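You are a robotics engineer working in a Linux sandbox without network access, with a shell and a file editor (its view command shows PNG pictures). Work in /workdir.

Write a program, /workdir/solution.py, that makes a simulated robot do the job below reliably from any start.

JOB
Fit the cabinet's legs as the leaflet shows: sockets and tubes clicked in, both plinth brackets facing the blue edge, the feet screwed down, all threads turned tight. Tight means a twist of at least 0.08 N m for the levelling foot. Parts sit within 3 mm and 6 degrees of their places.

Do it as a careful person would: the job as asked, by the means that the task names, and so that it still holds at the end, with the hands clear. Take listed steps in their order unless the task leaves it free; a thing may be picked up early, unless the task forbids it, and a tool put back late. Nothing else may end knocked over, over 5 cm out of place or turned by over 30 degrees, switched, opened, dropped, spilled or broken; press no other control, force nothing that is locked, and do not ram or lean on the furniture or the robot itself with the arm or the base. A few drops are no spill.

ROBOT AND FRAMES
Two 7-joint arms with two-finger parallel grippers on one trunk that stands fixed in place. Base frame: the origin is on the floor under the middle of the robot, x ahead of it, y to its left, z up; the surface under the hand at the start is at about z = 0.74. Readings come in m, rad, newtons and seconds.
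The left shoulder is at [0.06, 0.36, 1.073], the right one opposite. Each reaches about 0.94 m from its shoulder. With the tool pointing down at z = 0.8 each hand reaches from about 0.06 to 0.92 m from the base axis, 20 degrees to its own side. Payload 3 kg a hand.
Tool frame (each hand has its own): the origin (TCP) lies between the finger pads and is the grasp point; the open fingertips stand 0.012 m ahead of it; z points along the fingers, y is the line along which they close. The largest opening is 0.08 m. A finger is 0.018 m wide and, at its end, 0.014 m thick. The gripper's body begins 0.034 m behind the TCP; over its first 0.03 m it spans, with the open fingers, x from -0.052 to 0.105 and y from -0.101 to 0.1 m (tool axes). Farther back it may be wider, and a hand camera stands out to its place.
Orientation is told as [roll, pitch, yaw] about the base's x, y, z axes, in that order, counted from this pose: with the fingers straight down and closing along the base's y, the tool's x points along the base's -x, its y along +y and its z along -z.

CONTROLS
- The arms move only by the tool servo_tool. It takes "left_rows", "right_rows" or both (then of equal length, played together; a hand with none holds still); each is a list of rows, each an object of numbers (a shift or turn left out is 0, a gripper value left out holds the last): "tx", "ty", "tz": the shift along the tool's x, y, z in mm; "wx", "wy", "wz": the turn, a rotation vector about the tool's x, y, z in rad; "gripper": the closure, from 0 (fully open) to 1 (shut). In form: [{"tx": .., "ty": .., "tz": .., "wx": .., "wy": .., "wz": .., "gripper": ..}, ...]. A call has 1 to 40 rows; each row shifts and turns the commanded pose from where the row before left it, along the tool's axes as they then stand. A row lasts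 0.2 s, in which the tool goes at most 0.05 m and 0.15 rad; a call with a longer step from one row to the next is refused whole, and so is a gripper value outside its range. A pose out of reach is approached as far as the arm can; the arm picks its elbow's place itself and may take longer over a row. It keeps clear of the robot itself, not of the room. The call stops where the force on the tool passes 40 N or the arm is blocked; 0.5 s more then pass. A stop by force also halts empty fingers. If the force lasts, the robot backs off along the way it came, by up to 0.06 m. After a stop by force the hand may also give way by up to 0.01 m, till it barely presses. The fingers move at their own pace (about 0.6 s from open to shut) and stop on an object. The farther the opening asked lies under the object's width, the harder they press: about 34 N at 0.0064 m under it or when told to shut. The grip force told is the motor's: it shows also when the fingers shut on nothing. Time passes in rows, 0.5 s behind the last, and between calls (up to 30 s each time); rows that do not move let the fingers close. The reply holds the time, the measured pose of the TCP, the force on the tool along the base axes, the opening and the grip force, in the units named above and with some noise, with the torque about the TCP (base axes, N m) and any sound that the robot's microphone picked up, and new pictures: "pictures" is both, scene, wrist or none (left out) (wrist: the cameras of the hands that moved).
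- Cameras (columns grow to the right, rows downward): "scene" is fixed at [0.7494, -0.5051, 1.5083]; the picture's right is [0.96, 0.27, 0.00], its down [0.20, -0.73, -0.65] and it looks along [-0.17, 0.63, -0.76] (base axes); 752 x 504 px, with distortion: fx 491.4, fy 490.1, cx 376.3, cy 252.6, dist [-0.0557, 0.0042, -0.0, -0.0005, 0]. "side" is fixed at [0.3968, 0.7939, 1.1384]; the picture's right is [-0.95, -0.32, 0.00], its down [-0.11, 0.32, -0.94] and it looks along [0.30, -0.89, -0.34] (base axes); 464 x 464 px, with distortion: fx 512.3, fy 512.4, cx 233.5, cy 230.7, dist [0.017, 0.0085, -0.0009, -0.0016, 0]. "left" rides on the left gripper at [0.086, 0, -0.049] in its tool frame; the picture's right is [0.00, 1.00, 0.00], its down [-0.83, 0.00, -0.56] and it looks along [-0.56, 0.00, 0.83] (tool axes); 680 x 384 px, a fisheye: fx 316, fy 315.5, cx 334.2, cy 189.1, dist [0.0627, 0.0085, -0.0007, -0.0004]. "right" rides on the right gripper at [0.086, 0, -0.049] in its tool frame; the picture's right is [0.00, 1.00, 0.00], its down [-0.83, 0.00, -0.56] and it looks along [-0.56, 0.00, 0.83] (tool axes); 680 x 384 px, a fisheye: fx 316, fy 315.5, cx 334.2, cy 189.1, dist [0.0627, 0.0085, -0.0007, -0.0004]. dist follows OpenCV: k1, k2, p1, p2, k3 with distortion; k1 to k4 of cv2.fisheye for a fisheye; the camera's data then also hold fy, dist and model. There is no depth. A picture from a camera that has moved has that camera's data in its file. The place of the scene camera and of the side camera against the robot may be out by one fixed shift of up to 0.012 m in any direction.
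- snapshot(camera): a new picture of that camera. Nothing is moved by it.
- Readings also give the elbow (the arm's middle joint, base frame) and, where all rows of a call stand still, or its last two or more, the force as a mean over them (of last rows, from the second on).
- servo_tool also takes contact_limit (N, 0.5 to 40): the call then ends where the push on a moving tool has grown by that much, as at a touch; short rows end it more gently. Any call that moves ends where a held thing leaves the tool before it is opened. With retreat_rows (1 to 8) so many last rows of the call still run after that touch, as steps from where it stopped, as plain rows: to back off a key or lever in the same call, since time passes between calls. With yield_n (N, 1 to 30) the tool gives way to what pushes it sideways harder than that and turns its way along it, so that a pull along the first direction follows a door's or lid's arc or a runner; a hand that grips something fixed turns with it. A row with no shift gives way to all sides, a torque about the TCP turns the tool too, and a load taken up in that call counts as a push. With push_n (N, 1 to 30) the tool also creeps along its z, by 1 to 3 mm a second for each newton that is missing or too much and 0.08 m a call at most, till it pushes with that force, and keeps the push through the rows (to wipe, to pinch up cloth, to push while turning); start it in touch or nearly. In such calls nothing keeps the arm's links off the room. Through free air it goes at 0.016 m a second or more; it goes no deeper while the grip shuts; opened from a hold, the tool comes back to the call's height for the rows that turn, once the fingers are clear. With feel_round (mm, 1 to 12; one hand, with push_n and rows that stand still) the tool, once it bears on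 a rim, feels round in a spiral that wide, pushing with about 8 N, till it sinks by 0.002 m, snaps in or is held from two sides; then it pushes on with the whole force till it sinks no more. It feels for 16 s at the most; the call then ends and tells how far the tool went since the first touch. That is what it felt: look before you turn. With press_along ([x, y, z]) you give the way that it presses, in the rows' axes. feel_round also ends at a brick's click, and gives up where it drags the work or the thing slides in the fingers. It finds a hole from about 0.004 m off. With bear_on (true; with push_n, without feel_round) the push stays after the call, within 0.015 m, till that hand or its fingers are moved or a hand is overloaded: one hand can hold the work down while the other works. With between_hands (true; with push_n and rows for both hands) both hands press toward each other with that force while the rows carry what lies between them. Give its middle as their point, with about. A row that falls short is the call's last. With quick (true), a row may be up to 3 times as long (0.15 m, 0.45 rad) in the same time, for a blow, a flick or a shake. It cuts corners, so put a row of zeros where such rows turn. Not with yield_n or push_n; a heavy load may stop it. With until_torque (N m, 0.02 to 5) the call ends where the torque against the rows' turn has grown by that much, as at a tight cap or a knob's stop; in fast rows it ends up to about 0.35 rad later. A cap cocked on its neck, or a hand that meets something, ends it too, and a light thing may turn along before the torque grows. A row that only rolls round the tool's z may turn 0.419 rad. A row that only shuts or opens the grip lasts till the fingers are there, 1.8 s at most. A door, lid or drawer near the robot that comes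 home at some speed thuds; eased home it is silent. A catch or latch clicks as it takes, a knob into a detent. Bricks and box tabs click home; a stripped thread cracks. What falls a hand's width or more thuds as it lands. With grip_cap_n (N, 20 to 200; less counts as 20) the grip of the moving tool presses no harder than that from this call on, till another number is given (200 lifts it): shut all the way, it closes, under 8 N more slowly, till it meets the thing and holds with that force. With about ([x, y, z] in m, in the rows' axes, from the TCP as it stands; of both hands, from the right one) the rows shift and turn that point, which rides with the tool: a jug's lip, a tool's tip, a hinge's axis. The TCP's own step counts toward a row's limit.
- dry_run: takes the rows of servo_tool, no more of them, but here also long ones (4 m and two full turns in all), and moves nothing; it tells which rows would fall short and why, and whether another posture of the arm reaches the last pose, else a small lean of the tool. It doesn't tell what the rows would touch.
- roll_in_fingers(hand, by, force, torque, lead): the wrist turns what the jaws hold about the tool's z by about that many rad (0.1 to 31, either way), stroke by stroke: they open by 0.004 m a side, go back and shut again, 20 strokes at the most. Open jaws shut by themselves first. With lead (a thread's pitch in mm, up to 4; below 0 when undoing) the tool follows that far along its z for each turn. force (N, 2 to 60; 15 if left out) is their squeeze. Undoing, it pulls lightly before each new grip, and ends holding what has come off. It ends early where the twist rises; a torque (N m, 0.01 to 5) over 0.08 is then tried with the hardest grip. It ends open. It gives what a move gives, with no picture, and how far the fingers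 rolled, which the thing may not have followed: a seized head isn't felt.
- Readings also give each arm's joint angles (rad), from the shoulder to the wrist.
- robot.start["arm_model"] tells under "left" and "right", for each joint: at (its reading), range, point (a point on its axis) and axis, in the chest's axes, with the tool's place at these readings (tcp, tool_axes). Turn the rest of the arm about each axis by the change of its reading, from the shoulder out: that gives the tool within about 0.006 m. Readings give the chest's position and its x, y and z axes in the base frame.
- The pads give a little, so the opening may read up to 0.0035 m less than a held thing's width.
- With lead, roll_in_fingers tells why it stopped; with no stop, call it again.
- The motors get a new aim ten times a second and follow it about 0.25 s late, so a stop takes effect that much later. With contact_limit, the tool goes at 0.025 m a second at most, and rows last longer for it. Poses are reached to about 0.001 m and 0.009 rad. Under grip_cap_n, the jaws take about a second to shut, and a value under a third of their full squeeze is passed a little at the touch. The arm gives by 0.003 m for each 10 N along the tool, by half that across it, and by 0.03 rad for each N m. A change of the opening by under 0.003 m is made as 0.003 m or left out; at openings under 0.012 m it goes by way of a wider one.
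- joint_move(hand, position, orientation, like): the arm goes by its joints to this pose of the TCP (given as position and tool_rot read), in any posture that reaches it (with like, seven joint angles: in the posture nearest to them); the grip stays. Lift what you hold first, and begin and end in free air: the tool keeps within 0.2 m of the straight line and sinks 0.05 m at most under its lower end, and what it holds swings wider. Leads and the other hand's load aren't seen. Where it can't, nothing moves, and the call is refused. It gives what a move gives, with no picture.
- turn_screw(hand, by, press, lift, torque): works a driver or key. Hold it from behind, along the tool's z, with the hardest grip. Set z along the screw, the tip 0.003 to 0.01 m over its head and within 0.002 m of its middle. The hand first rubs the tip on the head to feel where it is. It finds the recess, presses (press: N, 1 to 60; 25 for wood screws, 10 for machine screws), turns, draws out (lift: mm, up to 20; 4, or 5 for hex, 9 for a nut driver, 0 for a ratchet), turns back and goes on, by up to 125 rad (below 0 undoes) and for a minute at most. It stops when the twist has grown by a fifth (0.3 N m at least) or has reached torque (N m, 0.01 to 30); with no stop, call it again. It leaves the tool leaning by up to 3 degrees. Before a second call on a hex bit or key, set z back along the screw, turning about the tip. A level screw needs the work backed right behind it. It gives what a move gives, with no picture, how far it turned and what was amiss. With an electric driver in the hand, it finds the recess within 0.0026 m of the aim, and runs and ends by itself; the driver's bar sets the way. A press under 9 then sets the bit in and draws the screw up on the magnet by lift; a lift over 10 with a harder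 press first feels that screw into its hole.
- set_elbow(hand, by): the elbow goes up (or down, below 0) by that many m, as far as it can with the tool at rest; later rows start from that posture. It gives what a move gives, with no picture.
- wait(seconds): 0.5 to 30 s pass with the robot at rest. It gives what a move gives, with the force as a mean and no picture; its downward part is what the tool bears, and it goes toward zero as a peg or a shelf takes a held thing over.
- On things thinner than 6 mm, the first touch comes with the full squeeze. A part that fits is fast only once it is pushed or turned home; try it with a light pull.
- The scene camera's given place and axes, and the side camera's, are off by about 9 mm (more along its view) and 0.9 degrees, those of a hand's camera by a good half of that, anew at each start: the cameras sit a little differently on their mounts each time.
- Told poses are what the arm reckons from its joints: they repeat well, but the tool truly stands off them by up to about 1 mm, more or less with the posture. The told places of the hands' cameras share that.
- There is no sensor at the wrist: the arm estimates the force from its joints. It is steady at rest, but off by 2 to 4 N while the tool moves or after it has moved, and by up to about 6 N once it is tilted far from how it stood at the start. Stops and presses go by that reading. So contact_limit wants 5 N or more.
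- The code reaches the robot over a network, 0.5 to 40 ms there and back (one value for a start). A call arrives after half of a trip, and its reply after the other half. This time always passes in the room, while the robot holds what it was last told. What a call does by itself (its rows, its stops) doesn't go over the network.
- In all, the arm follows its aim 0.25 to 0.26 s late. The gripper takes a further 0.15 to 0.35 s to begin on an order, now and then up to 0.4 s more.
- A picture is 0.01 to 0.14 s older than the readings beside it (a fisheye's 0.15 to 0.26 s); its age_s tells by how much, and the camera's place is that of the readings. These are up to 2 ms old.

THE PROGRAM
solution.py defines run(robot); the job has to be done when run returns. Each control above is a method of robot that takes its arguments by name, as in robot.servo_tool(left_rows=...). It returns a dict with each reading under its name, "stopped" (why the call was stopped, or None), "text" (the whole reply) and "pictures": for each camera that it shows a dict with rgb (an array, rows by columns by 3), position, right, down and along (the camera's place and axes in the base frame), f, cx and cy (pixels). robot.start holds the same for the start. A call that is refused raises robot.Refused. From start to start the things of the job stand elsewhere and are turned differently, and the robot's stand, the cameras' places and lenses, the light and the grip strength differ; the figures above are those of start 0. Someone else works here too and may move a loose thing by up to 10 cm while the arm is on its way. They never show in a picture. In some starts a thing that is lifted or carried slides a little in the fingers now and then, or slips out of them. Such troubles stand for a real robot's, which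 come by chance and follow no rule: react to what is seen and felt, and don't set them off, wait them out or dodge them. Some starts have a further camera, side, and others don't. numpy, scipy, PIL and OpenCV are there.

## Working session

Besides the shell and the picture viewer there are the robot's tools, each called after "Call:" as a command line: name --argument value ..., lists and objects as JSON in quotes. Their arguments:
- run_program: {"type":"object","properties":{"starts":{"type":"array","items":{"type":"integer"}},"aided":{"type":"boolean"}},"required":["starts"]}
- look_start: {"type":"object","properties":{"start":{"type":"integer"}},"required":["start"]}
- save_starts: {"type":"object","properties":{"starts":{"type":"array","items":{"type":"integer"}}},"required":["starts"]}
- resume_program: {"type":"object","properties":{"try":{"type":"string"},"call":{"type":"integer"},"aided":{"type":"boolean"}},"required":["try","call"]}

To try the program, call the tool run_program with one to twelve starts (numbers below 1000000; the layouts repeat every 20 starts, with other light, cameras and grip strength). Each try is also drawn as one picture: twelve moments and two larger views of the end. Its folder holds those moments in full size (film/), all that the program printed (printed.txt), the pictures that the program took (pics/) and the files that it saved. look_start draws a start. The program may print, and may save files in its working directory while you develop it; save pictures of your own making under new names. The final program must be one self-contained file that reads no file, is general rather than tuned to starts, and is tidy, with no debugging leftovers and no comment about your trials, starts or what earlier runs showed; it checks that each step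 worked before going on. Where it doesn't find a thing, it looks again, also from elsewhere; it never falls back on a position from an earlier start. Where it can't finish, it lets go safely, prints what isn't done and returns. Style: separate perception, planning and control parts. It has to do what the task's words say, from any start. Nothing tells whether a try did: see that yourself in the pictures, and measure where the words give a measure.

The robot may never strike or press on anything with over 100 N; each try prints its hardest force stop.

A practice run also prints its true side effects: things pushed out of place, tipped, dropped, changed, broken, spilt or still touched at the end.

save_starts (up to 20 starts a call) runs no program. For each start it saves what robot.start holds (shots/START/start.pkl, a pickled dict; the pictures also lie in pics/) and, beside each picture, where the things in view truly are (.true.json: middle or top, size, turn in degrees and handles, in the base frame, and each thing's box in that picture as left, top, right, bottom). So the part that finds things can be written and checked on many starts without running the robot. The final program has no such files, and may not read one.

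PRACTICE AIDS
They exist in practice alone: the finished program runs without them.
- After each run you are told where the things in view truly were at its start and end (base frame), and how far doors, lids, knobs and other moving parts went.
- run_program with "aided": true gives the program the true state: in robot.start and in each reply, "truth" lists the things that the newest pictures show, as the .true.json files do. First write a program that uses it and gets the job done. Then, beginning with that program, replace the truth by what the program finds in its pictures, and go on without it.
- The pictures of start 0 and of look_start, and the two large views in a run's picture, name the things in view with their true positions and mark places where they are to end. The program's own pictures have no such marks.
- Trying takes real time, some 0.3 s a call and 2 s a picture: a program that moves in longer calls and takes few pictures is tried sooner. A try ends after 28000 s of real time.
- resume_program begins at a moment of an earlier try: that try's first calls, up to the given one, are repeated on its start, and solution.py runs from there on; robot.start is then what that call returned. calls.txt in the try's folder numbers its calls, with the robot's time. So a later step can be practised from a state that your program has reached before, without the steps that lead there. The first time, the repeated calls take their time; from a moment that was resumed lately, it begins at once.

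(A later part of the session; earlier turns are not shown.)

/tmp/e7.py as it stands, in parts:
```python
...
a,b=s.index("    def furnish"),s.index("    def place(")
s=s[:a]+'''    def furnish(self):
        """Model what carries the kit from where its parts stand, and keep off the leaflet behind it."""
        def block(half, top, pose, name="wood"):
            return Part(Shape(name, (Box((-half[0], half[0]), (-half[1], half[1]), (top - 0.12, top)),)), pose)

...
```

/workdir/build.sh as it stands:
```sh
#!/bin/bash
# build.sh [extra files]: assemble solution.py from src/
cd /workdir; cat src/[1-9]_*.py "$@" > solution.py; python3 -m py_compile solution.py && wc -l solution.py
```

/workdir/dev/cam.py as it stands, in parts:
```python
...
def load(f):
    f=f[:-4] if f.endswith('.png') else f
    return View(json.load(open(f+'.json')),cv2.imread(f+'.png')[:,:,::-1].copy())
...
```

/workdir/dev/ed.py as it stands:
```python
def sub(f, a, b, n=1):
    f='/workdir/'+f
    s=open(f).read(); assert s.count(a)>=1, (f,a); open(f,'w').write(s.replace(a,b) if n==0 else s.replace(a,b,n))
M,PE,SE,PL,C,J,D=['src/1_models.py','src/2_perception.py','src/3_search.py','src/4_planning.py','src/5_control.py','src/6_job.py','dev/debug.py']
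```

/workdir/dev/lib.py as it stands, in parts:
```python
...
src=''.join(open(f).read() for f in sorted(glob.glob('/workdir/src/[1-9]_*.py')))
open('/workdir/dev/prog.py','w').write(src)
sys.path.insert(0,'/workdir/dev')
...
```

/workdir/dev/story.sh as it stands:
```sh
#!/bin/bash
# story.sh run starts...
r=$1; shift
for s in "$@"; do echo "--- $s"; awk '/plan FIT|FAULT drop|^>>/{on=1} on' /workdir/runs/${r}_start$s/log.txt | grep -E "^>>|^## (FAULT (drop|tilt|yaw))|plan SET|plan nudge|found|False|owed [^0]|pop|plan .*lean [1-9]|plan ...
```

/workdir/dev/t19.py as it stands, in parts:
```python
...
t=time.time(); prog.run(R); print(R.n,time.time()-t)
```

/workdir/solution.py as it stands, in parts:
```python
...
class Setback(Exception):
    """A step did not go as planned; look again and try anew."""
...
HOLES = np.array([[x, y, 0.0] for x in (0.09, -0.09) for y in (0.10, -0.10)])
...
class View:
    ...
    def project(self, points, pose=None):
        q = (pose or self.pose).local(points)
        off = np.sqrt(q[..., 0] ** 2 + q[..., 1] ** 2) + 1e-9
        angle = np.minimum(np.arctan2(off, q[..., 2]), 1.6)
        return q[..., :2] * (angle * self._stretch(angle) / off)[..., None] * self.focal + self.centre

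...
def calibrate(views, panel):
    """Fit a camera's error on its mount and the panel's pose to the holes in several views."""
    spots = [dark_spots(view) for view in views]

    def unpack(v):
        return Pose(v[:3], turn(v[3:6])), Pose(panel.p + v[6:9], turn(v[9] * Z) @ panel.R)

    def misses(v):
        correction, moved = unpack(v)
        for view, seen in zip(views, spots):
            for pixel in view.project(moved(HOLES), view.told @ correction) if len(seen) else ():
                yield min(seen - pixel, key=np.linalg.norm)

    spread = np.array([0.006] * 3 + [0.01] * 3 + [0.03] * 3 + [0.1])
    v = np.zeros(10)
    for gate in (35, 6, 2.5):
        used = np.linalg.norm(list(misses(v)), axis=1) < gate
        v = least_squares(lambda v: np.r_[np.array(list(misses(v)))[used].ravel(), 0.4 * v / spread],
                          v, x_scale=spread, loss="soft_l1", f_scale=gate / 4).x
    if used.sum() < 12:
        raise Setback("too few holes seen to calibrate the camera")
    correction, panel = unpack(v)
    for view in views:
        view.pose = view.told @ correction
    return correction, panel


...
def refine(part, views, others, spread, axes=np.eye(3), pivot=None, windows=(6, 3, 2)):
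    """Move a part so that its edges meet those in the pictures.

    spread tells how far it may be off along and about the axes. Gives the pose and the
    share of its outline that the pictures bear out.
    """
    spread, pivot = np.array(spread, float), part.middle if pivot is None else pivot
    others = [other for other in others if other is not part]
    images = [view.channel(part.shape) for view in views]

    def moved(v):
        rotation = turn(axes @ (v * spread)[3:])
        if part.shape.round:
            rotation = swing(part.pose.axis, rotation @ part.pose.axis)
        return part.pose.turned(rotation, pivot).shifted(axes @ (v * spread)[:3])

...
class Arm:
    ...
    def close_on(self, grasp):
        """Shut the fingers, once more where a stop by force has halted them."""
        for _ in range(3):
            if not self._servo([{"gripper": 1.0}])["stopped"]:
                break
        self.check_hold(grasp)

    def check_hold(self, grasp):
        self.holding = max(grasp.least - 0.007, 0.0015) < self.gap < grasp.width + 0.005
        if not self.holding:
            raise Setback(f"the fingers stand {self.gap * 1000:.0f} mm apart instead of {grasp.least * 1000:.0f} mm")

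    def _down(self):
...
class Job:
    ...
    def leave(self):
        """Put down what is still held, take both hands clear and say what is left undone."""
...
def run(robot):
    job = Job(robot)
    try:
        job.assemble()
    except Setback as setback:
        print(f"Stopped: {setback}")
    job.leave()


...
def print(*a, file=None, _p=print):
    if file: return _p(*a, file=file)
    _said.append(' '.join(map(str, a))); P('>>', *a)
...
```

```bash
cd /workdir; grep -h "entered bracket n=[23]" runs/026*/log.txt | awk '{for(i=1;i<=NF;i++) if($i=="yaw") printf "%s ", $(i+1)} END {print ""}'; grep -h "passed its limit" runs/026*/log.txt | awk '{print $3}' | sort | uniq -c; grep -B8 -A6 -E "^>> [a-z]" runs/026_start118/log.txt | cut -c1-200 | head -40
```

```text
-0.5 1.0 -0.1 -3.3 -0.1 2.0 0.4 2.0 1.1 -3.8 -2.8 0.1 -2.5 -1.8 -0.0 -1.5 -2.6 -0.4 -0.4 -0.4 -0.2 -0.2 0.6 -0.3 0.8 -0.6 -1.2 -1.1 6.5 2.2 0.4 -0.2 1.0 -4.2 -2.4 1.6 0.6 2.7 0.3 -0.5 0.9 -0.6 0.5 -0.1 -0.2 -0.2 -0.2 -0.7 4.5 0.8 -0.9 1.4 
      1 feel_in<lead_in
     11 push<click_in
 469.9 r move<look_round        p=[547.4 -90.7 991.3] r=[ 0.  -7.4 55.4] F=[-2.9  1.8  0.3] g=79.9/0 q=[ 0.1  0.1  0.7 -0.5]   PIC
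 473.3 r move<look_round        p=[529.7 -29.5 990.5] r=[  0.2  -7.5 -24.8] F=[-1.1  0.3 -0.5] g=79.9/0 q=[ 0.1 -0.2  0.8  1.2]   PIC
     entered bracket n=3 sup=0.87 over seat [-0.8 -0.5 -0.3] yaw -0.2 
== fit bracket leg 1 True owed 0 calls 188 t 473.3
 477.5 r park<make_way          p=[ 441.7 -478.4 1076.1] r=[-0.2  0.3  0. ] F=[ 0.4 -0.4 -2.5] g=79.9/0 q=[-0.4 -0.2  1.1 -0.1]   
  plan FIT take a bracket 2.7s left [790.4 307.2 768.3] tilt 0 lean 0 skew 0 w 41 
 480.9 l move<approach          p=[789.6 307.6 833.6] r=[0.2 0.5 0.3] F=[-0.2  2.9  0.3] g=55.1/0 q=[ 0.2 -0.2  0.9  0.2]   PIC
     sight_part bracket d=[-1.2  2.9  0. ] rot=[0.  0.  4.2] sup=0.06 
>> bracket on leg 2: the bracket is not where it was
 482.1 l set_gap<release        p=[789.5 308.1 833.6] r=[0.2 0.4 0.4] F=[0.2 3.2 0.8] g=70.0/0 q=[ 0.2 -0.2  0.9  0.2]   
 484.4 l creep<release          p=[789.9 307.8 874.5] r=[0.2 0.4 0.4] F=[ 0.8  2.4 -0.7] g=70.0/0 q=[ 0.2 -0.2  1.   0.2]   
 486.5 l move<look_round        p=[657.  313.9 977.8] r=[  0.1 -19.   -2. ] F=[ 0.   3.2 -0.7] g=79.9/0 q=[ 0.3 -0.2  0.4  0.2]   PIC
 489.7 l move<look_round        p=[ 753.6  225.9 1002.3] r=[-0.1 -7.3 66.6] F=[1.4 3.4 0.3] g=79.9/0 q=[ 0.1 -0.2  1.1  1.5]   PIC
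 494.5 l move<look_round        p=[ 760.4  392.2 1000.6] r=[  0.1  -7.5 -70.7] F=[-0.3  1.9  1.1] g=79.9/0 q=[ 0.6 -0.2  1.1 -1.2]   PIC
     recheck bracket d=[3.3 0.5 1.3] rot=[ 0.   0.  -0.4] sup=0.03 
```

```bash
cd /workdir; grep -B6 -A8 "feel_in<lead_in.*passed its limit" runs/026*/log.txt | cut -c1-300 | sed 's/runs\/026_//'; echo; grep -h "close_on<pick.*/29 " runs/026*/log.txt | cut -c1-200;  grep -h "move<carry.*/29 " runs/026*/log.txt | cut -c1-200; echo; W=170 dev/story.sh 026 114
```

```text
start124/log.txt- 970.6 r creep<approach         p=[ 630.  -253.8  827.4] r=[-0.2 -0.2 15.2] F=[-0.4 -0.1 -2.2] g=70.0/0 q=[ 0.1 -0.1  0.6 -0. ]   
start124/log.txt- 972.2 r close_on<pick          p=[ 630.  -253.7  827.4] r=[-0.2 -0.2 15.2] F=[-0.3 -0.2 -2.2] g=55.2/48 q=[ 0.1 -0.1  0.6 -0. ]   
start124/log.txt- 977.5 r move<carry             p=[ 575.8  148.6 1010.9] r=[-0.1 -0.4 15.1] F=[ 0.9  0.8 -1.9] g=55.2/47 q=[ 0.3 -0.2  1.2  0.6]   PIC
start124/log.txt-     sight_hold foot d=[ 0.3 -0.8  0.9] rot=[ 0.1 -0.8 -0. ] sup=0.81  1.0s
start124/log.txt-     sight_leg tube d=[0.6 0.1 0. ] rot=[0. 0. 0.] sup=1.00 [574.1 150.9 779.4]
start124/log.txt- 980.0 r settle_at<lead_in      p=[575.4 148.9 953.5] r=[-0.1 -0.3 15.1] F=[-0.2  0.1  0.2] g=55.2/48 q=[ 0.2 -0.2  1.1  0.6]   
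start124/log.txt: 982.5 r feel_in<lead_in        p=[573.8 149.7 928.6] r=[-0.7 -0.3 15.2] F=[-0.4 -1.  -0.2] g=54.8/45 q=[ 0.2 -0.2  1.   0.6]  stopped in row 3 (right hand): the force on the tool passed its limit at 40 N (the readings are from after the 
start124/log.txt- 983.8 r set_gap<let_go         p=[573.8 149.7 928.6] r=[-0.7 -0.3 15.2] F=[ 0.4 -0.5 -0.6] g=70.0/0 q=[ 0.2 -0.2  1.   0.6]   
start124/log.txt- 985.3 r let_go<lead_in         p=[573.  150.6 988.6] r=[-0.7 -0.3 15.2] F=[-0.4  0.9 -0.5] g=70.0/0 q=[ 0.2 -0.2  1.2  0.6]   PIC
start124/log.txt-     entered foot n=1 sup=0.94 over seat [-1.4 -0.9 11.9] yaw -165.0 
start124/log.txt-  plan work turn the foot 0.3s right [572.7 150.  895.4] tilt 0 lean 0 skew 0 w 56 
start124/log.txt- 986.8 r move<approach          p=[574.2 148.6 987.6] r=[-0.1 -0.1 12.9] F=[ 0.4  1.  -0.9] g=70.0/0 q=[ 0.2 -0.2  1.1  0.6]   PIC
start124/log.txt-     sight_part foot d=[0.2 0.  0. ] rot=[-0.  0. -0.] sup=0.86 
start124/log.txt- 987.7 r settle_at<approach     p=[574.7 148.5 972.2] r=[ 0.2  0.2 12.5] F=[ 0.4 -0.1  0.4] g=70.0/0 q=[ 0.2 -0.2  1.1  0.6]   
start124/log.txt- 990.2 r creep<approach         p=[574.9 148.5 927.1] r=[-0.1 -0.2 13. ] F=[-0.9 -1.5  0.1] g=70.0/0 q=[ 0.2 -0.2  1.   0.6]   

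 932.6 r move<carry             p=[ 615.7 -142.7  916.3] r=[-0.2  0.3 15. ] F=[-1.   1.2 -1.3] g=0.0/29 q=[ 0.1 -0.1  0.8  0.2]  stopped in row 8 (right hand): the held thing left the tool; the comman

--- 114
     entered bracket n=3 sup=0.83 over seat [ 0.6 -0.5 -0.3] yaw -0.1 
     entered bracket n=3 sup=0.80 over seat [ 0.4 -0.1  0.2] yaw 2.0 
>> foot on leg 2: the part slipped out of the fingers
     found foot [ 566.2 -176.8  798.5] tilt 93 sup 0.88 
     found foot [ 566.1 -176.8  799. ] tilt 93 sup 0.81 
  plan SET take a foot 7.1s left [ 582.4 -142.5  797. ] tilt 93 lean 15 skew 90 w 21 -> [525.6 329.9 799. ] tilt 90 lean 0
     found foot [522.  343.8 781.3] tilt 74 sup 0.82 
     found foot [522.2 344.  781.8] tilt 74 sup 0.80 
  plan FIT take a foot 1.8s left [558.7 346.  792. ] tilt 74 lean 29 skew 45 w 56 
     entered bracket n=3 sup=0.72 over seat [ 1.9 -0.3 -0.6] yaw 0.4 
     entered bracket n=3 sup=0.68 over seat [ 0.6  0.3 -0.3] yaw 2.0 
>> All four legs are fitted.
```

View /workdir/runs/026_start114/film.png

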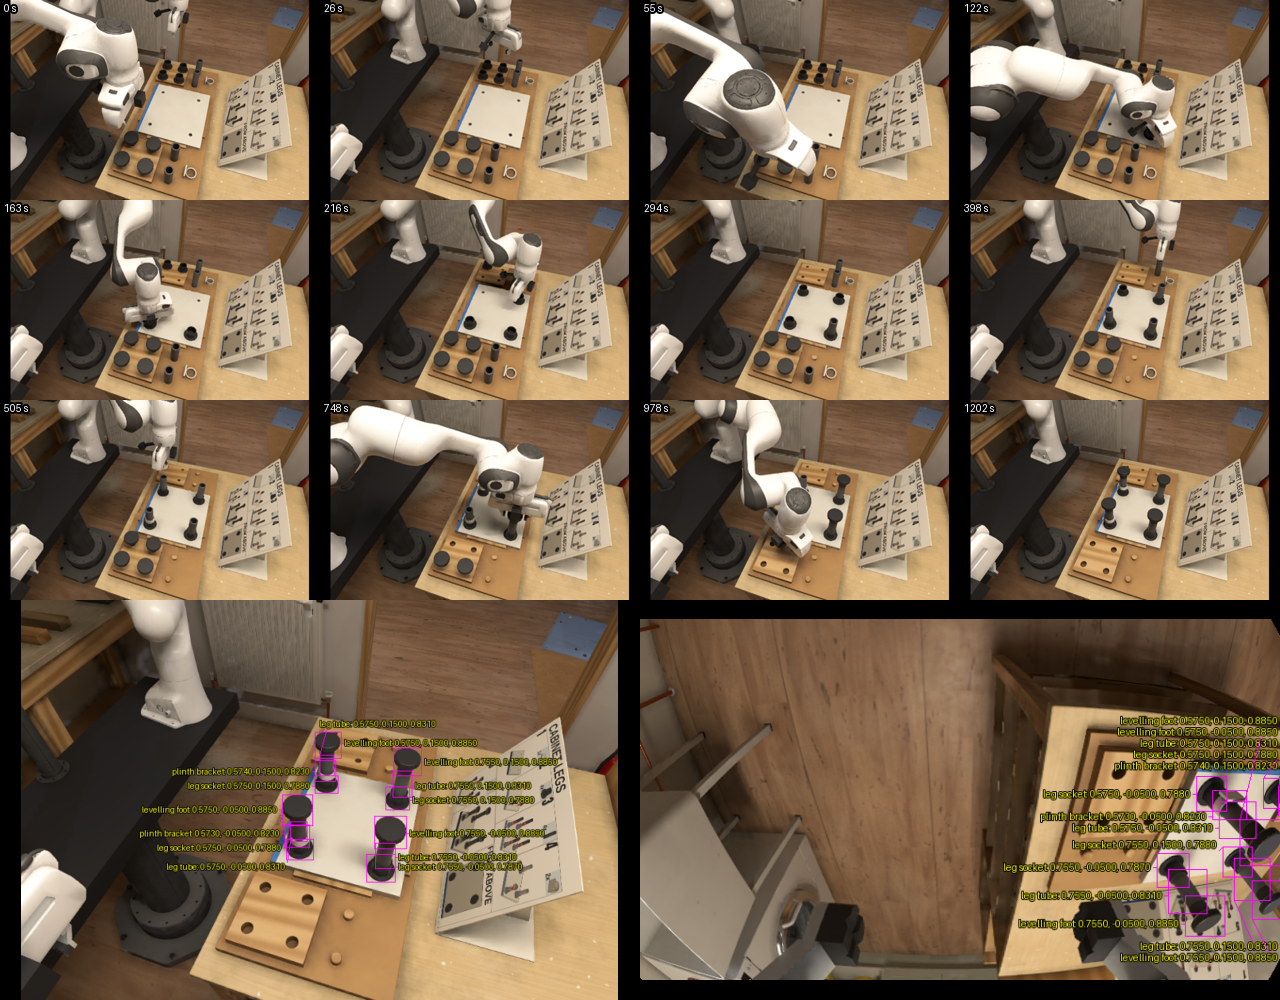

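```bash
cd /workdir; grep -l -i crack runs/*/log.txt | wc -l; cat > /tmp/e2.py <<'EOF'
import sys; sys.path.insert(0,'/workdir/dev')
from ed import *
sub(C, '''        self.holding = max(grasp.least - 0.007, 0.0015) < self.gap < grasp.width + 0.005
        if not self.holding:
            raise Setback(f"the fingers stand {self.gap * 1000:.0f} mm apart instead of {grasp.least * 1000:.0f} mm")
''', '''        self.holding = self.squeeze > 8 and max(grasp.least - 0.007, 0.0015) < self.gap < grasp.width + 0.005
        if not self.holding:
            raise Setback(f"no hold: the fingers press with {self.squeeze:.0f} N, {self.gap * 1000:.0f} mm apart")
''')
sub(C, '''        """Shut the fingers, once more where a stop by force has halted them."""''', '''        """Shut the fingers, and again where a stop by force has halted them."""''')
sub(PE, '''    spread, pivot = np.array(spread, float), part.middle if pivot is None else pivot
''', '''    if not views:
        return part.pose, 0.0
    spread, pivot = np.array(spread, float), part.middle if pivot is None else pivot
''')
sub(PE, '''        used = np.linalg.norm(list(misses(v)), axis=1) < gate
        v = least_squares(lambda v: np.r_[np.array(list(misses(v)))[used].ravel(), 0.4 * v / spread],
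                          v, x_scale=spread, loss="soft_l1", f_scale=gate / 4).x
''', '''        used = np.linalg.norm(misses(v), axis=1) < gate
        v = least_squares(lambda v: np.r_[misses(v)[used].ravel(), 0.4 * v / spread],
                          v, x_scale=spread, loss="soft_l1", f_scale=gate / 4).x
''')
sub(PE, '''        for view, seen in zip(views, spots):
            for pixel in view.project(moved(HOLES), view.told @ correction) if len(seen) else ():
                yield min(seen - pixel, key=np.linalg.norm)
''', '''        return np.reshape([min(seen - pixel, key=np.linalg.norm) for view, seen in zip(views, spots) if len(seen)
                           for pixel in view.project(moved(HOLES), view.told @ correction)], (-1, 2))
''')
sub(J, '''        print(f"Stopped: {setback}")
    job.leave()''', '''        print(f"Stopped: {setback}")
    finally:
        job.leave()''')
EOF
python3 /tmp/e2.py; ./build.sh; awk 'length>120{print FILENAME": "FNR": "length}' src/*.py; python3 -m pyflakes solution.py 2>&1 | head; python3 - <<'EOF'
import ast,re
src=open('/workdir/solution.py').read(); t=ast.parse(src)
names=[n.name for n in ast.walk(t) if isinstance(n,(ast.FunctionDef,ast.ClassDef))]
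names+=[x.id for n in t.body if isinstance(n,ast.Assign) for tg in n.targets for x in ast.walk(tg) if isinstance(x,ast.Name)]
names+=[a.asname or a.name for n in t.body if isinstance(n,(ast.Import,ast.ImportFrom)) for a in n.names]
print('used once:',[n for n in set(names) if len(re.findall(r'\b'+n+r'\b',src))<2])
for f in ast.walk(t):
    if isinstance(f,ast.FunctionDef):
        used={x.id for x in ast.walk(f) if isinstance(x,ast.Name) and isinstance(x.ctx,ast.Load)}
        un=[a.arg for a in f.args.args if a.arg not in used and a.arg!='self']
        un+=[x.id for x in ast.walk(f) if isinstance(x,ast.Name) and isinstance(x.ctx,ast.Store) and x.id not in used and x.id!='_']
        if un: print(f.name,un)
EOF
grep -n -i -E "start [0-9]|trial|earlier|debug|todo|run [0-9]|truth|open\(" solution.py; cd dev; timeout 500 python3 t19.py 2>&1 | tail -5 | cut -c1-200
```

```text
0
1951 solution.py
python3.13: No module named pyflakes
used once: ['run', '__matmul__', '__call__']
edges ['eye']
socket on leg 2: no hold: the fingers press with 0 N, 32 mm apart
socket on leg 2: no hold: the fingers press with 0 N, 32 mm apart
socket on leg 2: no hold: the fingers press with 0 N, 32 mm apart
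Not done: socket on leg 1, tube on leg 1, bracket on leg 1, foot on leg 1, socket on leg 2, tube on leg 2, bracket on leg 2, foot on leg 2, socket on leg 3, tube on leg 3, foot on leg 3, socket on leg
1551 293.16938304901123
```

```bash
cd /workdir/dev; grep -n -E "finger_gap|gripper" t19.py | cut -c1-220
```

```text
16:            if 'gripper' in r: s.r[side+'_finger_gap']=max(.08*(1-r['gripper']),s.width or 0)
```

```bash
cd /workdir; cp -r src src_026; ./build.sh dev/debug.py dev/faults.py
```

```text
2085 solution.py
```

Call:
run_program --starts '[112,125,126,127,128,129,130,131]' --aided true

```text
start 112: the program ran to its end; ended at 2612 s after 821 calls; force stops 1, the hardest at 40 N; side effects: legs foot2 on the floor; picture: runs/027_start112/film.png
truly, at the start (base frame, m): plinth bracket middle [0.788, 0.308, 0.77], turned -90.0 degrees; plinth bracket middle [0.788, -0.208, 0.77], turned -90.0 degrees; leg socket middle [0.54, 0.263, 0.783], turned -90.0 degrees; leg socket middle [0.63, 0.263, 0.783], turned -90.0 degrees; leg socket middle [0.54, 0.353, 0.783], turned -90.0 degrees; leg socket middle [0.63, 0.353, 0.783], turned -90.0 degrees; leg tube middle [0.715, 0.263, 0.808], turned -90.0 degrees; leg tube middle [0.715, 0.353, 0.808], turned -90.0 degrees; leg tube middle [0.715, -0.163, 0.808], turned -90.0 degrees; leg tube middle [0.715, -0.253, 0.808], turned -90.0 degrees; levelling foot middle [0.54, -0.163, 0.796], turned -90.0 degrees; levelling foot middle [0.63, -0.163, 0.796], turned -90.0 degrees; levelling foot middle [0.54, -0.253, 0.796], turned -90.0 degrees; levelling foot middle [0.63, -0.253, 0.796], turned -90.0 degrees; cabinet floor panel middle [0.665, 0.05, 0.767], turned -90.0 degrees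; cabinet legs board middle [0.66, 0.05, 0.76], turned -90.0 degrees
truly, at the end (base frame, m): plinth bracket middle [0.573, 0.15, 0.823], turned -89.0 degrees; plinth bracket middle [0.573, -0.049, 0.823], turned -118.0 degrees; leg socket middle [0.754, -0.05, 0.788], turned -89.0 degrees; leg socket middle [0.574, -0.05, 0.788], turned -151.0 degrees; leg socket middle [0.574, 0.15, 0.788], turned -90.0 degrees; leg socket middle [0.755, 0.15, 0.788], turned -105.0 degrees; leg tube middle [0.755, 0.15, 0.831], turned -91.0 degrees; leg tube middle [0.575, 0.15, 0.831], turned -88.0 degrees; leg tube middle [0.754, -0.05, 0.831], turned -90.0 degrees; leg tube middle [0.574, -0.05, 0.831], turned -86.0 degrees; levelling foot middle [0.755, 0.15, 0.885], turned -72.0 degrees; levelling foot middle [0.754, -0.05, 0.885], turned -73.0 degrees; levelling foot middle [-0.082, -0.457, 0.02], turned -56.0 degrees; levelling foot middle [0.574, -0.05, 0.885], turned -87.0 degrees; cabinet floor panel middle [0.664, 0.05, 0.767], turned -90.0 degrees; cabinet legs board middle [0.66, 0.05, 0.76], turned -90.0 degrees
cap

start 125: the program ran to its end; ended at 1348 s after 458 calls; force stops 2, the hardest at 40 N; side effects: none; picture: runs/027_start125/film.png
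truly, at the start (base frame, m): plinth bracket middle [0.788, 0.308, 0.77], turned -90.0 degrees; plinth bracket middle [0.788, -0.208, 0.77], turned -90.0 degrees; leg socket middle [0.54, 0.263, 0.783], turned -90.0 degrees; leg socket middle [0.63, 0.263, 0.783], turned -90.0 degrees; leg socket middle [0.54, 0.353, 0.783], turned -90.0 degrees; leg socket middle [0.63, 0.353, 0.783], turned -90.0 degrees; leg tube middle [0.715, 0.263, 0.808], turned -90.0 degrees; leg tube middle [0.715, 0.353, 0.808], turned -90.0 degrees; leg tube middle [0.715, -0.163, 0.808], turned -90.0 degrees; leg tube middle [0.715, -0.253, 0.808], turned -90.0 degrees; levelling foot middle [0.54, -0.163, 0.796], turned -90.0 degrees; levelling foot middle [0.63, -0.163, 0.796], turned -90.0 degrees; levelling foot middle [0.54, -0.253, 0.796], turned -90.0 degrees; levelling foot middle [0.63, -0.253, 0.796], turned -90.0 degrees; cabinet floor panel middle [0.665, 0.05, 0.767], turned -90.0 degrees; cabinet legs board middle [0.66, 0.05, 0.76], turned -90.0 degrees
truly, at the end (base frame, m): plinth bracket middle [0.573, 0.15, 0.823], turned -88.0 degrees; plinth bracket middle [0.573, -0.05, 0.823], turned -89.0 degrees; leg socket middle [0.755, -0.05, 0.788], turned -89.0 degrees; leg socket middle [0.574, -0.05, 0.788], turned -149.0 degrees; leg socket middle [0.575, 0.15, 0.787], turned -90.0 degrees; leg socket middle [0.755, 0.15, 0.788], turned -105.0 degrees; leg tube middle [0.755, 0.15, 0.831], turned -90.0 degrees; leg tube middle [0.575, 0.15, 0.831], turned -89.0 degrees; leg tube middle [0.755, -0.05, 0.831], turned -90.0 degrees; leg tube middle [0.575, -0.05, 0.831], turned -87.0 degrees; levelling foot middle [0.755, 0.15, 0.885], turned -73.0 degrees; levelling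 foot middle [0.755, -0.05, 0.885], turned -78.0 degrees; levelling foot middle [0.575, -0.05, 0.885], turned -89.0 degrees; levelling foot middle [0.575, 0.15, 0.885], turned -88.0 degrees
4 setbacks; All four legs are fitted.

start 126: the program ran to its end; ended at 1405 s after 467 calls; force stops 0; side effects: none; picture: runs/027_start126/film.png
truly, at the start (base frame, m): plinth bracket middle [0.788, 0.308, 0.77], turned -90.0 degrees; plinth bracket middle [0.788, -0.208, 0.77], turned -90.0 degrees; leg socket middle [0.54, 0.263, 0.783], turned -90.0 degrees; leg socket middle [0.63, 0.263, 0.783], turned -90.0 degrees; leg socket middle [0.54, 0.353, 0.783], turned -90.0 degrees; leg socket middle [0.63, 0.353, 0.783], turned -90.0 degrees; leg tube middle [0.715, 0.263, 0.808], turned -90.0 degrees; leg tube middle [0.715, 0.353, 0.808], turned -90.0 degrees; leg tube middle [0.715, -0.163, 0.808], turned -90.0 degrees; leg tube middle [0.715, -0.253, 0.808], turned -90.0 degrees; levelling foot middle [0.54, -0.163, 0.796], turned -90.0 degrees; levelling foot middle [0.63, -0.163, 0.796], turned -90.0 degrees; levelling foot middle [0.54, -0.253, 0.796], turned -90.0 degrees; levelling foot middle [0.63, -0.253, 0.796], turned -90.0 degrees; cabinet floor panel middle [0.665, 0.05, 0.767], turned -90.0 degrees; cabinet legs board middle [0.66, 0.05, 0.76], turned -90.0 degrees
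truly, at the end (base frame, m): plinth bracket middle [0.573, -0.05, 0.823], turned -88.0 degrees; plinth bracket middle [0.574, 0.15, 0.823], turned -90.0 degrees; leg socket middle [0.755, -0.051, 0.788], turned -90.0 degrees; leg socket middle [0.574, -0.05, 0.788], turned -150.0 degrees; leg socket middle [0.575, 0.15, 0.787], turned -90.0 degrees; leg socket middle [0.755, 0.149, 0.788], turned -102.0 degrees; leg tube middle [0.755, 0.149, 0.831], turned -91.0 degrees; leg tube middle [0.575, 0.15, 0.831], turned -91.0 degrees; leg tube middle [0.755, -0.051, 0.831], turned -90.0 degrees; leg tube middle [0.575, -0.05, 0.831], turned -83.0 degrees; levelling foot middle [0.755, -0.051, 0.885], turned -47.0 degrees; levelling foot middle [0.755, 0.149, 0.885], turned -41.0 degrees; levelling foot middle [0.575, -0.05, 0.885], turned -88.0 degrees; levelling foot middle [0.575, 0.15, 0.885], turned -89.0 degrees
3 setbacks; All four legs are fitted.

start 127: the program ran to its end; ended at 1677 s after 593 calls; force stops 3, the hardest at 40 N; side effects: none; picture: runs/027_start127/film.png
truly, at the start (base frame, m): plinth bracket middle [0.788, 0.308, 0.77], turned -90.0 degrees; plinth bracket middle [0.788, -0.208, 0.77], turned -90.0 degrees; leg socket middle [0.54, 0.263, 0.783], turned -90.0 degrees; leg socket middle [0.63, 0.263, 0.783], turned -90.0 degrees; leg socket middle [0.54, 0.353, 0.783], turned -90.0 degrees; leg socket middle [0.63, 0.353, 0.783], turned -90.0 degrees; leg tube middle [0.715, 0.263, 0.808], turned -90.0 degrees; leg tube middle [0.715, 0.353, 0.808], turned -90.0 degrees; leg tube middle [0.715, -0.163, 0.808], turned -90.0 degrees; leg tube middle [0.715, -0.253, 0.808], turned -90.0 degrees; levelling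 foot middle [0.54, -0.163, 0.796], turned -90.0 degrees; levelling foot middle [0.63, -0.163, 0.796], turned -90.0 degrees; levelling foot middle [0.54, -0.253, 0.796], turned -90.0 degrees; levelling foot middle [0.63, -0.253, 0.796], turned -90.0 degrees; cabinet floor panel middle [0.665, 0.05, 0.767], turned -90.0 degrees; cabinet legs board middle [0.66, 0.05, 0.76], turned -90.0 degrees
truly, at the end (base frame, m): plinth bracket middle [0.573, 0.149, 0.823], turned -91.0 degrees; plinth bracket middle [0.571, -0.05, 0.823], turned -88.0 degrees; leg socket middle [0.754, -0.051, 0.788], turned -90.0 degrees; leg socket middle [0.574, -0.05, 0.788], turned -159.0 degrees; leg socket middle [0.575, 0.15, 0.787], turned -90.0 degrees; leg socket middle [0.755, 0.149, 0.788], turned -105.0 degrees; leg tube middle [0.755, 0.149, 0.831], turned -92.0 degrees; leg tube middle [0.575, 0.15, 0.831], turned -91.0 degrees; leg tube middle [0.754, -0.051, 0.831], turned -89.0 degrees; leg tube middle [0.574, -0.05, 0.831], turned -90.0 degrees; levelling foot middle [0.755, 0.149, 0.885], turned 173.0 degrees; levelling foot middle [0.754, -0.051, 0.885], turned -69.0 degrees; levelling foot middle [0.574, -0.05, 0.885], turned -74.0 degrees; levelling foot middle [0.575, 0.15, 0.885], turned -87.0 degrees
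5 setbacks; All four legs are fitted.

start 128: the program ran to its end; ended at 2605 s after 843 calls; force stops 1, the hardest at 40 N; side effects: legs foot2 on the floor; picture: runs/027_start128/film.png
truly, at the start (base frame, m): plinth bracket middle [0.788, 0.308, 0.77], turned -90.0 degrees; plinth bracket middle [0.788, -0.208, 0.77], turned -90.0 degrees; leg socket middle [0.54, 0.263, 0.783], turned -90.0 degrees; leg socket middle [0.63, 0.263, 0.783], turned -90.0 degrees; leg socket middle [0.54, 0.353, 0.783], turned -90.0 degrees; leg socket middle [0.63, 0.353, 0.783], turned -90.0 degrees; leg tube middle [0.715, 0.263, 0.808], turned -90.0 degrees; leg tube middle [0.715, 0.353, 0.808], turned -90.0 degrees; leg tube middle [0.715, -0.163, 0.808], turned -90.0 degrees; leg tube middle [0.715, -0.253, 0.808], turned -90.0 degrees; levelling foot middle [0.54, -0.163, 0.796], turned -90.0 degrees; levelling foot middle [0.63, -0.163, 0.796], turned -90.0 degrees; levelling foot middle [0.54, -0.253, 0.796], turned -90.0 degrees; levelling foot middle [0.63, -0.253, 0.796], turned -90.0 degrees; cabinet floor panel middle [0.665, 0.05, 0.767], turned -90.0 degrees; cabinet legs board middle [0.66, 0.05, 0.76], turned -90.0 degrees
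truly, at the end (base frame, m): plinth bracket middle [0.573, -0.047, 0.823], turned -132.0 degrees; plinth bracket middle [0.573, 0.15, 0.823], turned -99.0 degrees; leg socket middle [0.754, -0.051, 0.788], turned -90.0 degrees; leg socket middle [0.574, -0.05, 0.788], turned -150.0 degrees; leg socket middle [0.755, 0.149, 0.788], turned -104.0 degrees; leg socket middle [0.575, 0.15, 0.788], turned 117.0 degrees; leg tube middle [0.755, 0.149, 0.831], turned -75.0 degrees; leg tube middle [0.575, 0.15, 0.831], turned -88.0 degrees; leg tube middle [0.754, -0.051, 0.831], turned -90.0 degrees; leg tube middle [0.574, -0.05, 0.831], turned -87.0 degrees; levelling foot middle [0.755, 0.149, 0.885], turned -74.0 degrees; levelling foot middle [0.754, -0.051, 0.885], turned -72.0 degrees; levelling foot middle [0.964, 0.406, 0.02], turned 14.0 degrees; levelling foot middle [0.574, -0.05, 0.885], turned -89.0 degrees; cabinet floor panel middle [0.665, 0.05, 0.767], turned -90.0 degrees; cabinet legs board middle [0.66, 0.05, 0.76], turned -90.0 degrees
cap

start 129: the program ran to its end; ended at 1647 s after 577 calls; force stops 0; side effects: none; picture: runs/027_start129/film.png
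truly, at the start (base frame, m): plinth bracket middle [0.788, 0.308, 0.77], turned -90.0 degrees; plinth bracket middle [0.788, -0.208, 0.77], turned -90.0 degrees; leg socket middle [0.54, 0.263, 0.783], turned -90.0 degrees; leg socket middle [0.63, 0.263, 0.783], turned -90.0 degrees; leg socket middle [0.54, 0.353, 0.783], turned -90.0 degrees; leg socket middle [0.63, 0.353, 0.783], turned -90.0 degrees; leg tube middle [0.715, 0.263, 0.808], turned -90.0 degrees; leg tube middle [0.715, 0.353, 0.808], turned -90.0 degrees; leg tube middle [0.715, -0.163, 0.808], turned -90.0 degrees; leg tube middle [0.715, -0.253, 0.808], turned -90.0 degrees; levelling foot middle [0.54, -0.163, 0.796], turned -90.0 degrees; levelling foot middle [0.63, -0.163, 0.796], turned -90.0 degrees; levelling foot middle [0.54, -0.253, 0.796], turned -90.0 degrees; levelling foot middle [0.63, -0.253, 0.796], turned -90.0 degrees; cabinet floor panel middle [0.665, 0.05, 0.767], turned -90.0 degrees; cabinet legs board middle [0.66, 0.05, 0.76], turned -90.0 degrees
truly, at the end (base frame, m): plinth bracket middle [0.572, -0.049, 0.823], turned -92.0 degrees; plinth bracket middle [0.573, 0.151, 0.823], turned -91.0 degrees; leg socket middle [0.754, -0.05, 0.788], turned -90.0 degrees; leg socket middle [0.574, -0.049, 0.788], turned -149.0 degrees; leg socket middle [0.575, 0.151, 0.787], turned -91.0 degrees; leg socket middle [0.755, 0.15, 0.787], turned -106.0 degrees; leg tube middle [0.755, 0.15, 0.831], turned -90.0 degrees; leg tube middle [0.575, 0.151, 0.831], turned -90.0 degrees; leg tube middle [0.754, -0.05, 0.831], turned -90.0 degrees; leg tube middle [0.574, -0.049, 0.831], turned -87.0 degrees; levelling foot middle [0.755, 0.15, 0.885], turned -73.0 degrees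; levelling foot middle [0.754, -0.05, 0.885], turned 3.0 degrees; levelling foot middle [0.574, -0.049, 0.885], turned -89.0 degrees; levelling foot middle [0.575, 0.151, 0.885], turned -85.0 degrees
6 setbacks; All four legs are fitted.

start 130: the program ran to its end; ended at 1319 s after 438 calls; force stops 0; side effects: none; picture: runs/027_start130/film.png
truly, at the start (base frame, m): plinth bracket middle [0.788, 0.308, 0.77], turned -90.0 degrees; plinth bracket middle [0.788, -0.208, 0.77], turned -90.0 degrees; leg socket middle [0.54, 0.263, 0.783], turned -90.0 degrees; leg socket middle [0.63, 0.263, 0.783], turned -90.0 degrees; leg socket middle [0.54, 0.353, 0.783], turned -90.0 degrees; leg socket middle [0.63, 0.353, 0.783], turned -90.0 degrees; leg tube middle [0.715, 0.263, 0.808], turned -90.0 degrees; leg tube middle [0.715, 0.353, 0.808], turned -90.0 degrees; leg tube middle [0.715, -0.163, 0.808], turned -90.0 degrees; leg tube middle [0.715, -0.253, 0.808], turned -90.0 degrees; levelling foot middle [0.54, -0.163, 0.796], turned -90.0 degrees; levelling foot middle [0.63, -0.163, 0.796], turned -90.0 degrees; levelling foot middle [0.54, -0.253, 0.796], turned -90.0 degrees; levelling foot middle [0.63, -0.253, 0.796], turned -90.0 degrees; cabinet floor panel middle [0.665, 0.05, 0.767], turned -90.0 degrees; cabinet legs board middle [0.66, 0.05, 0.76], turned -90.0 degrees
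truly, at the end (base frame, m): plinth bracket middle [0.574, 0.15, 0.823], turned -89.0 degrees; plinth bracket middle [0.573, -0.049, 0.823], turned -88.0 degrees; leg socket middle [0.754, -0.05, 0.788], turned -89.0 degrees; leg socket middle [0.574, -0.049, 0.787], turned -150.0 degrees; leg socket middle [0.575, 0.151, 0.787], turned -90.0 degrees; leg socket middle [0.755, 0.15, 0.788], turned -105.0 degrees; leg tube middle [0.755, 0.15, 0.831], turned -90.0 degrees; leg tube middle [0.575, 0.151, 0.831], turned -91.0 degrees; leg tube middle [0.754, -0.05, 0.831], turned -89.0 degrees; leg tube middle [0.574, -0.049, 0.831], turned -88.0 degrees; levelling foot middle [0.755, 0.15, 0.885], turned 114.0 degrees; levelling foot middle [0.754, -0.05, 0.885], turned -72.0 degrees; levelling foot middle [0.574, -0.049, 0.885], turned -88.0 degrees; levelling foot middle [0.575, 0.151, 0.885], turned -87.0 degrees
2 setbacks; All four legs are fitted.

start 131: the program ran to its end; ended at 1325 s after 453 calls; force stops 1, the hardest at 40 N; side effects: none; picture: runs/027_start131/film.png
truly, at the start (base frame, m): plinth bracket middle [0.788, 0.308, 0.77], turned -90.0 degrees; plinth bracket middle [0.788, -0.208, 0.77], turned -90.0 degrees; leg socket middle [0.54, 0.263, 0.783], turned -90.0 degrees; leg socket middle [0.63, 0.263, 0.783], turned -90.0 degrees; leg socket middle [0.54, 0.353, 0.783], turned -90.0 degrees; leg socket middle [0.63, 0.353, 0.783], turned -90.0 degrees; leg tube middle [0.715, 0.263, 0.808], turned -90.0 degrees; leg tube middle [0.715, 0.353, 0.808], turned -90.0 degrees; leg tube middle [0.715, -0.163, 0.808], turned -90.0 degrees; leg tube middle [0.715, -0.253, 0.808], turned -90.0 degrees;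 levelling foot middle [0.54, -0.163, 0.796], turned -90.0 degrees; levelling foot middle [0.63, -0.163, 0.796], turned -90.0 degrees; levelling foot middle [0.54, -0.253, 0.796], turned -90.0 degrees; levelling foot middle [0.63, -0.253, 0.796], turned -90.0 degrees; cabinet floor panel middle [0.665, 0.05, 0.767], turned -90.0 degrees; cabinet legs board middle [0.66, 0.05, 0.76], turned -90.0 degrees
truly, at the end (base frame, m): plinth bracket middle [0.572, 0.15, 0.823], turned -90.0 degrees; plinth bracket middle [0.572, -0.049, 0.823], turned -89.0 degrees; leg socket middle [0.754, -0.051, 0.788], turned -89.0 degrees; leg socket middle [0.574, -0.05, 0.788], turned -156.0 degrees; leg socket middle [0.575, 0.15, 0.788], turned -90.0 degrees; leg socket middle [0.755, 0.149, 0.787], turned -105.0 degrees; leg tube middle [0.755, 0.149, 0.831], turned -91.0 degrees; leg tube middle [0.575, 0.15, 0.831], turned -89.0 degrees; leg tube middle [0.754, -0.051, 0.831], turned -87.0 degrees; leg tube middle [0.574, -0.05, 0.831], turned -87.0 degrees; levelling foot middle [0.755, 0.149, 0.885], turned -72.0 degrees; levelling foot middle [0.754, -0.051, 0.885], turned -80.0 degrees; levelling foot middle [0.574, -0.05, 0.885], turned -88.0 degrees; levelling foot middle [0.575, 0.15, 0.885], turned -86.0 degrees
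4 setbacks; All four legs are fitted.
```

```bash
cd /workdir; for s in 112 128; do echo "--- $s"; awk '/== fit bracket leg . True/{n++} n>=2' runs/027_start$s/log.txt | grep -E "^>>|^## |plan (SET|FIT|nudge)|found|== fit|find_parts|entered bracket" | cut -c1-215 | head -24; done
```

```text
--- 112
== fit bracket leg 2 True owed 0 calls 296 t 657.7
  plan FIT take a foot 1.2s left [ 540.7 -163.3  796.4] tilt 0 lean 0 skew 0 w 56 
== fit foot leg 4 True owed 0 calls 314 t 793.6
  plan FIT take a foot 4.4s right [ 630.9 -163.5  796.6] tilt 0 lean 0 skew 0 w 56 
== fit foot leg 3 True owed 0 calls 334 t 936.4
  plan FIT take a foot 0.4s right [ 540.8 -253.1  796.2] tilt 0 lean 0 skew 0 w 56 
## FAULT drop foot 6
## truth [([0.755, 0.149, 0.885], 0, -72.0), ([0.754, -0.051, 0.885], 0, -74.0), ([-0.082, -0.457, 0.02], 74, -56.0), ([0.63, -0.253, 0.796], 0, -90.0)]
>> foot on leg 1: the part slipped out of the fingers
  find_parts case05 rough 4 {'foot': 1} [ 562.8 -118.8  775.5] 6.7s
     found foot [789.4   4.3 819.1] tilt 0 sup 0.28 true-fit [-35.4 -55.3  27.9] tilt 0 yaw -74.0
  find_parts case06  6 {'foot': 1} [789.4   4.3 857.1] 3.0s
  find_parts case07 rough 8 {'foot': 1} [ 665.7 -200.8  775.5] 9.4s
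  find_parts case08 rough 12 {'foot': 1} [515.7  49.2 775.5] 11.9s
  find_parts case09 rough 11 {'foot': 1} [665.7  49.2 775.5] 13.0s
  find_parts case10 rough 11 {'foot': 1} [ 815.7 -200.8  775.5] 12.1s
  find_parts case11 rough 11 {'foot': 1} [ 515.7 -400.8  775.5] 10.8s
  find_parts case12 rough 12 {'foot': 1} [ 665.7 -400.8  775.5] 11.3s
  find_parts case13 rough 9 {'foot': 1} [815.7  49.2 775.5] 8.5s
  find_parts case14 rough 11 {'foot': 1} [ 815.7 -400.8  775.5] 12.1s
  find_parts case15 rough 11 {'foot': 1} [515.7 299.2 775.5] 12.5s
  find_parts case16 rough 12 {'foot': 1} [665.7 299.2 775.5] 12.8s
  find_parts case17 rough 11 {'foot': 1} [815.7 299.2 775.5] 12.6s
  find_parts case18 rough 11 {'foot': 1} [515.7 499.2 775.5] 11.5s
--- 128
== fit bracket leg 2 True owed 0 calls 330 t 721.5
  plan FIT take a foot 0.9s left [ 540.3 -165.7  796.5] tilt 0 lean 0 skew 0 w 56 
== fit foot leg 4 True owed 0 calls 349 t 841.3
  plan FIT take a foot 4.0s right [ 629.8 -165.2  796.6] tilt 0 lean 0 skew 0 w 56 
== fit foot leg 3 True owed 0 calls 369 t 981.4
  plan FIT take a foot 0.4s right [ 539.6 -254.9  795.4] tilt 0 lean 0 skew 0 w 56 
## FAULT drop foot 5
## truth [([0.755, 0.15, 0.885], 0, -74.0), ([0.754, -0.05, 0.885], 0, -72.0), ([0.482, 0.182, 0.036], 98, -97.0), ([0.63, -0.253, 0.796], 0, -90.0)]
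>> foot on leg 1: the part slipped out of the fingers
  find_parts case09 rough 4 {'foot': 1} [ 564.  -119.   775.4] 6.1s
     found foot [784.1  -8.6 821.2] tilt 0 sup 0.34 true-fit [-30.1 -41.4  25.8] tilt 0 yaw -72.0
  find_parts case10  6 {'foot': 1} [784.1  -8.6 859.2] 3.4s
  find_parts case11 rough 8 {'foot': 1} [ 664.6 -201.4  775.4] 8.6s
  find_parts case12 rough 12 {'foot': 1} [514.6  48.6 775.4] 10.8s
  find_parts case13 rough 11 {'foot': 1} [664.6  48.6 775.4] 13.5s
  find_parts case14 rough 11 {'foot': 1} [ 814.6 -201.4  775.4] 11.7s
  find_parts case15 rough 11 {'foot': 1} [ 514.6 -401.4  775.4] 11.0s
  find_parts case16 rough 12 {'foot': 1} [ 664.6 -401.4  775.4] 11.3s
  find_parts case17 rough 9 {'foot': 1} [814.6  48.6 775.4] 7.3s
  find_parts case18 rough 11 {'foot': 1} [ 814.6 -401.4  775.4] 11.7s
  find_parts case19 rough 11 {'foot': 1} [514.6 298.6 775.4] 10.9s
  find_parts case20 rough 12 {'foot': 1} [664.6 298.6 775.4] 14.2s
  find_parts case21 rough 11 {'foot': 1} [814.6 298.6 775.4] 13.3s
  find_parts case22 rough 11 {'foot': 1} [514.6 498.6 775.4] 10.9s
```

```bash
cd /workdir; python3 - <<'EOF'
import pickle,glob
for s in (112,128):
    last=None
    for f in sorted(glob.glob(f'runs/027_start{s}/case*.pkl'), key=lambda f:int(f.split('case')[1][:-4])):
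        T=pickle.load(open(f,'rb'))['truth'] or []
        b={round(t['centre'][1],1):t.get('yaw') for t in T if 'bracket' in t['name'] and t['centre'][2]>.81}
        new=dict(last or {},**{str(k):v for k,v in b.items()})
        if new!=last: print(s,f[-10:],new); last=new
EOF
echo; for f in runs/0{09,1[0-9],2[0-9]}_start*/log.txt; do [ -f $f ] && awk -v f=${f:5:14} '/close_on/{match($0,/p=\[[^]]*\]/); c=substr($0,RSTART,RLENGTH); t=$1} /held thing left/{match($0,/p=\[[^]]*\]/); p=substr($0,RSTART,RLENGTH); match($0,/row [0-9]+/); printf "%s dt=%.1f from %s at %s %s", f, $1-t, c, p, substr($0,RSTART,RLENGTH); w=1} w&&/  found/{print " ->", $2,$3,$4,$5,$6,$7,$8; w=0} END{if(w) print ""}' $f; done | tr -s ' ' | cut -c1-170
```

```text
112 case01.pkl {}
112 case05.pkl {'0.1': -90.0, '-0.0': -118.0}
112 case21.pkl {'0.1': -89.0, '-0.0': -118.0}
128 case01.pkl {}
128 case09.pkl {'-0.0': -132.0, '0.1': -99.0}

009_start5/log dt=0.0 from at p=[ 540.2 -162.9 985.3] row 8
009_start6/log dt=0.0 from at p=[541. 262.3 869.3] row 4009_start6/log dt=0.0 from at p=[715. 352.5 932.1] row 4009_start6/log dt=0.0 from at p=[ 540.6 -252.5 985.6] row 
015_start5/log dt=2.1 from p=[ 790.2 -205.2 775.8] at p=[ 771.4 -191.8 959.4] row 7 -> bracket [ 796.5 -206.6 783.1] tilt 91
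019_start24/lo dt=1.9 from p=[540. 353.8 795. ] at p=[572.9 155.3 870.4] row 8 -> socket [581.6 233.6 772.4] tilt 32 
019_start24/lo dt=1.4 from p=[ 714.5 -162.7 836.2] at p=[ 725.3 -133.7 899.6] row 5 -> tube [ 714.8 -161.1 757.4] tilt 0
019_start24/lo dt=2.1 from p=[714.3 354. 835.5] at p=[617.3 214.6 928.2] row 8 -> tube [653.5 270.5 771.7] tilt 0 
019_start24/lo dt=1.6 from p=[789.4 308.6 777.6] at p=[762.4 289.3 852.8] row 5 -> bracket [808.3 308.5 757.2] tilt 0 
019_start29/lo dt=1.4 from p=[541.7 352.1 793.8] at p=[548.1 315.4 844.4] row 5 -> socket [539.7 351.5 759.3] tilt 0 
019_start29/lo dt=1.7 from p=[ 629.5 -251.2 826.4] at p=[ 629.2 -251.2 964.6] row 4 -> foot [999.8 190.7 957. ] tilt 0
023_start102/l dt=1.9 from p=[790.3 307.5 776.1] at p=[750.6 241.2 875.1] row 8 -> bracket [760.1 244.6 757.1] tilt 0 true-fit
023_start103/l dt=1.4 from p=[577.1 -29.2 808.9] at p=[576.2 -31.8 838.7] row 4 -> socket [577. -13.4 777.9] tilt 28 true-fit
023_start103/l dt=1.6 from p=[573. -29.5 809.3] at p=[573.3 -33.8 838.9] row 4 -> socket [554. -33.3 778. ] tilt 28
024_start108/l dt=2.2 from p=[714.2 354.3 836.5] at p=[615.5 210.6 881. ] row 9 -> tube [787.6 334.1 772.5] tilt 90 sup
024_start108/l dt=2.5 from p=[738.1 329.6 776.6] at p=[659.2 330. 821.7] row 10 -> tube [646.5 359.8 790.4] tilt 101 sup
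025_start109/l dt=1.5 from p=[540.2 262.1 795.2] at p=[569.5 220.2 840.4] row 5 -> socket [539.5 265.1 759.3] tilt 0 sup
025_start109/l dt=1.0 from p=[629.7 353.7 793.8] at p=[630. 353.6 900.3] row 4 -> socket [629. 354.5 759. ] tilt 0
025_start110/l dt=1.4 from p=[715.6 351.2 835.6] at p=[704.1 335.1 880.1] row 4 -> tube [716.1 351.4 756.9] tilt 0 sup
025_start111/l dt=1.7 from p=[631.2 354.7 795.2] at p=[654.1 318.3 900.5] row 6 -> socket [630. 354.9 759.3] tilt 0 sup
026_start114/l dt=2.3 from p=[ 630.3 -252.6 827.1] at p=[ 615.7 -142.7 916.3] row 8 -> foot [ 566.2 -176.8 798.5] tilt 93
027_start125/l dt=1.0 from p=[ 722.8 -193.2 819.6] at p=[ 721.7 -192.7 860.5] row 3 -> foot [ 675.1 -154.2 766.2] tilt 74
027_start127/l dt=0.0 from p=[ 539.8 -254.4 828.3] at p=[ 539.8 -254.4 828.3] row 1
```

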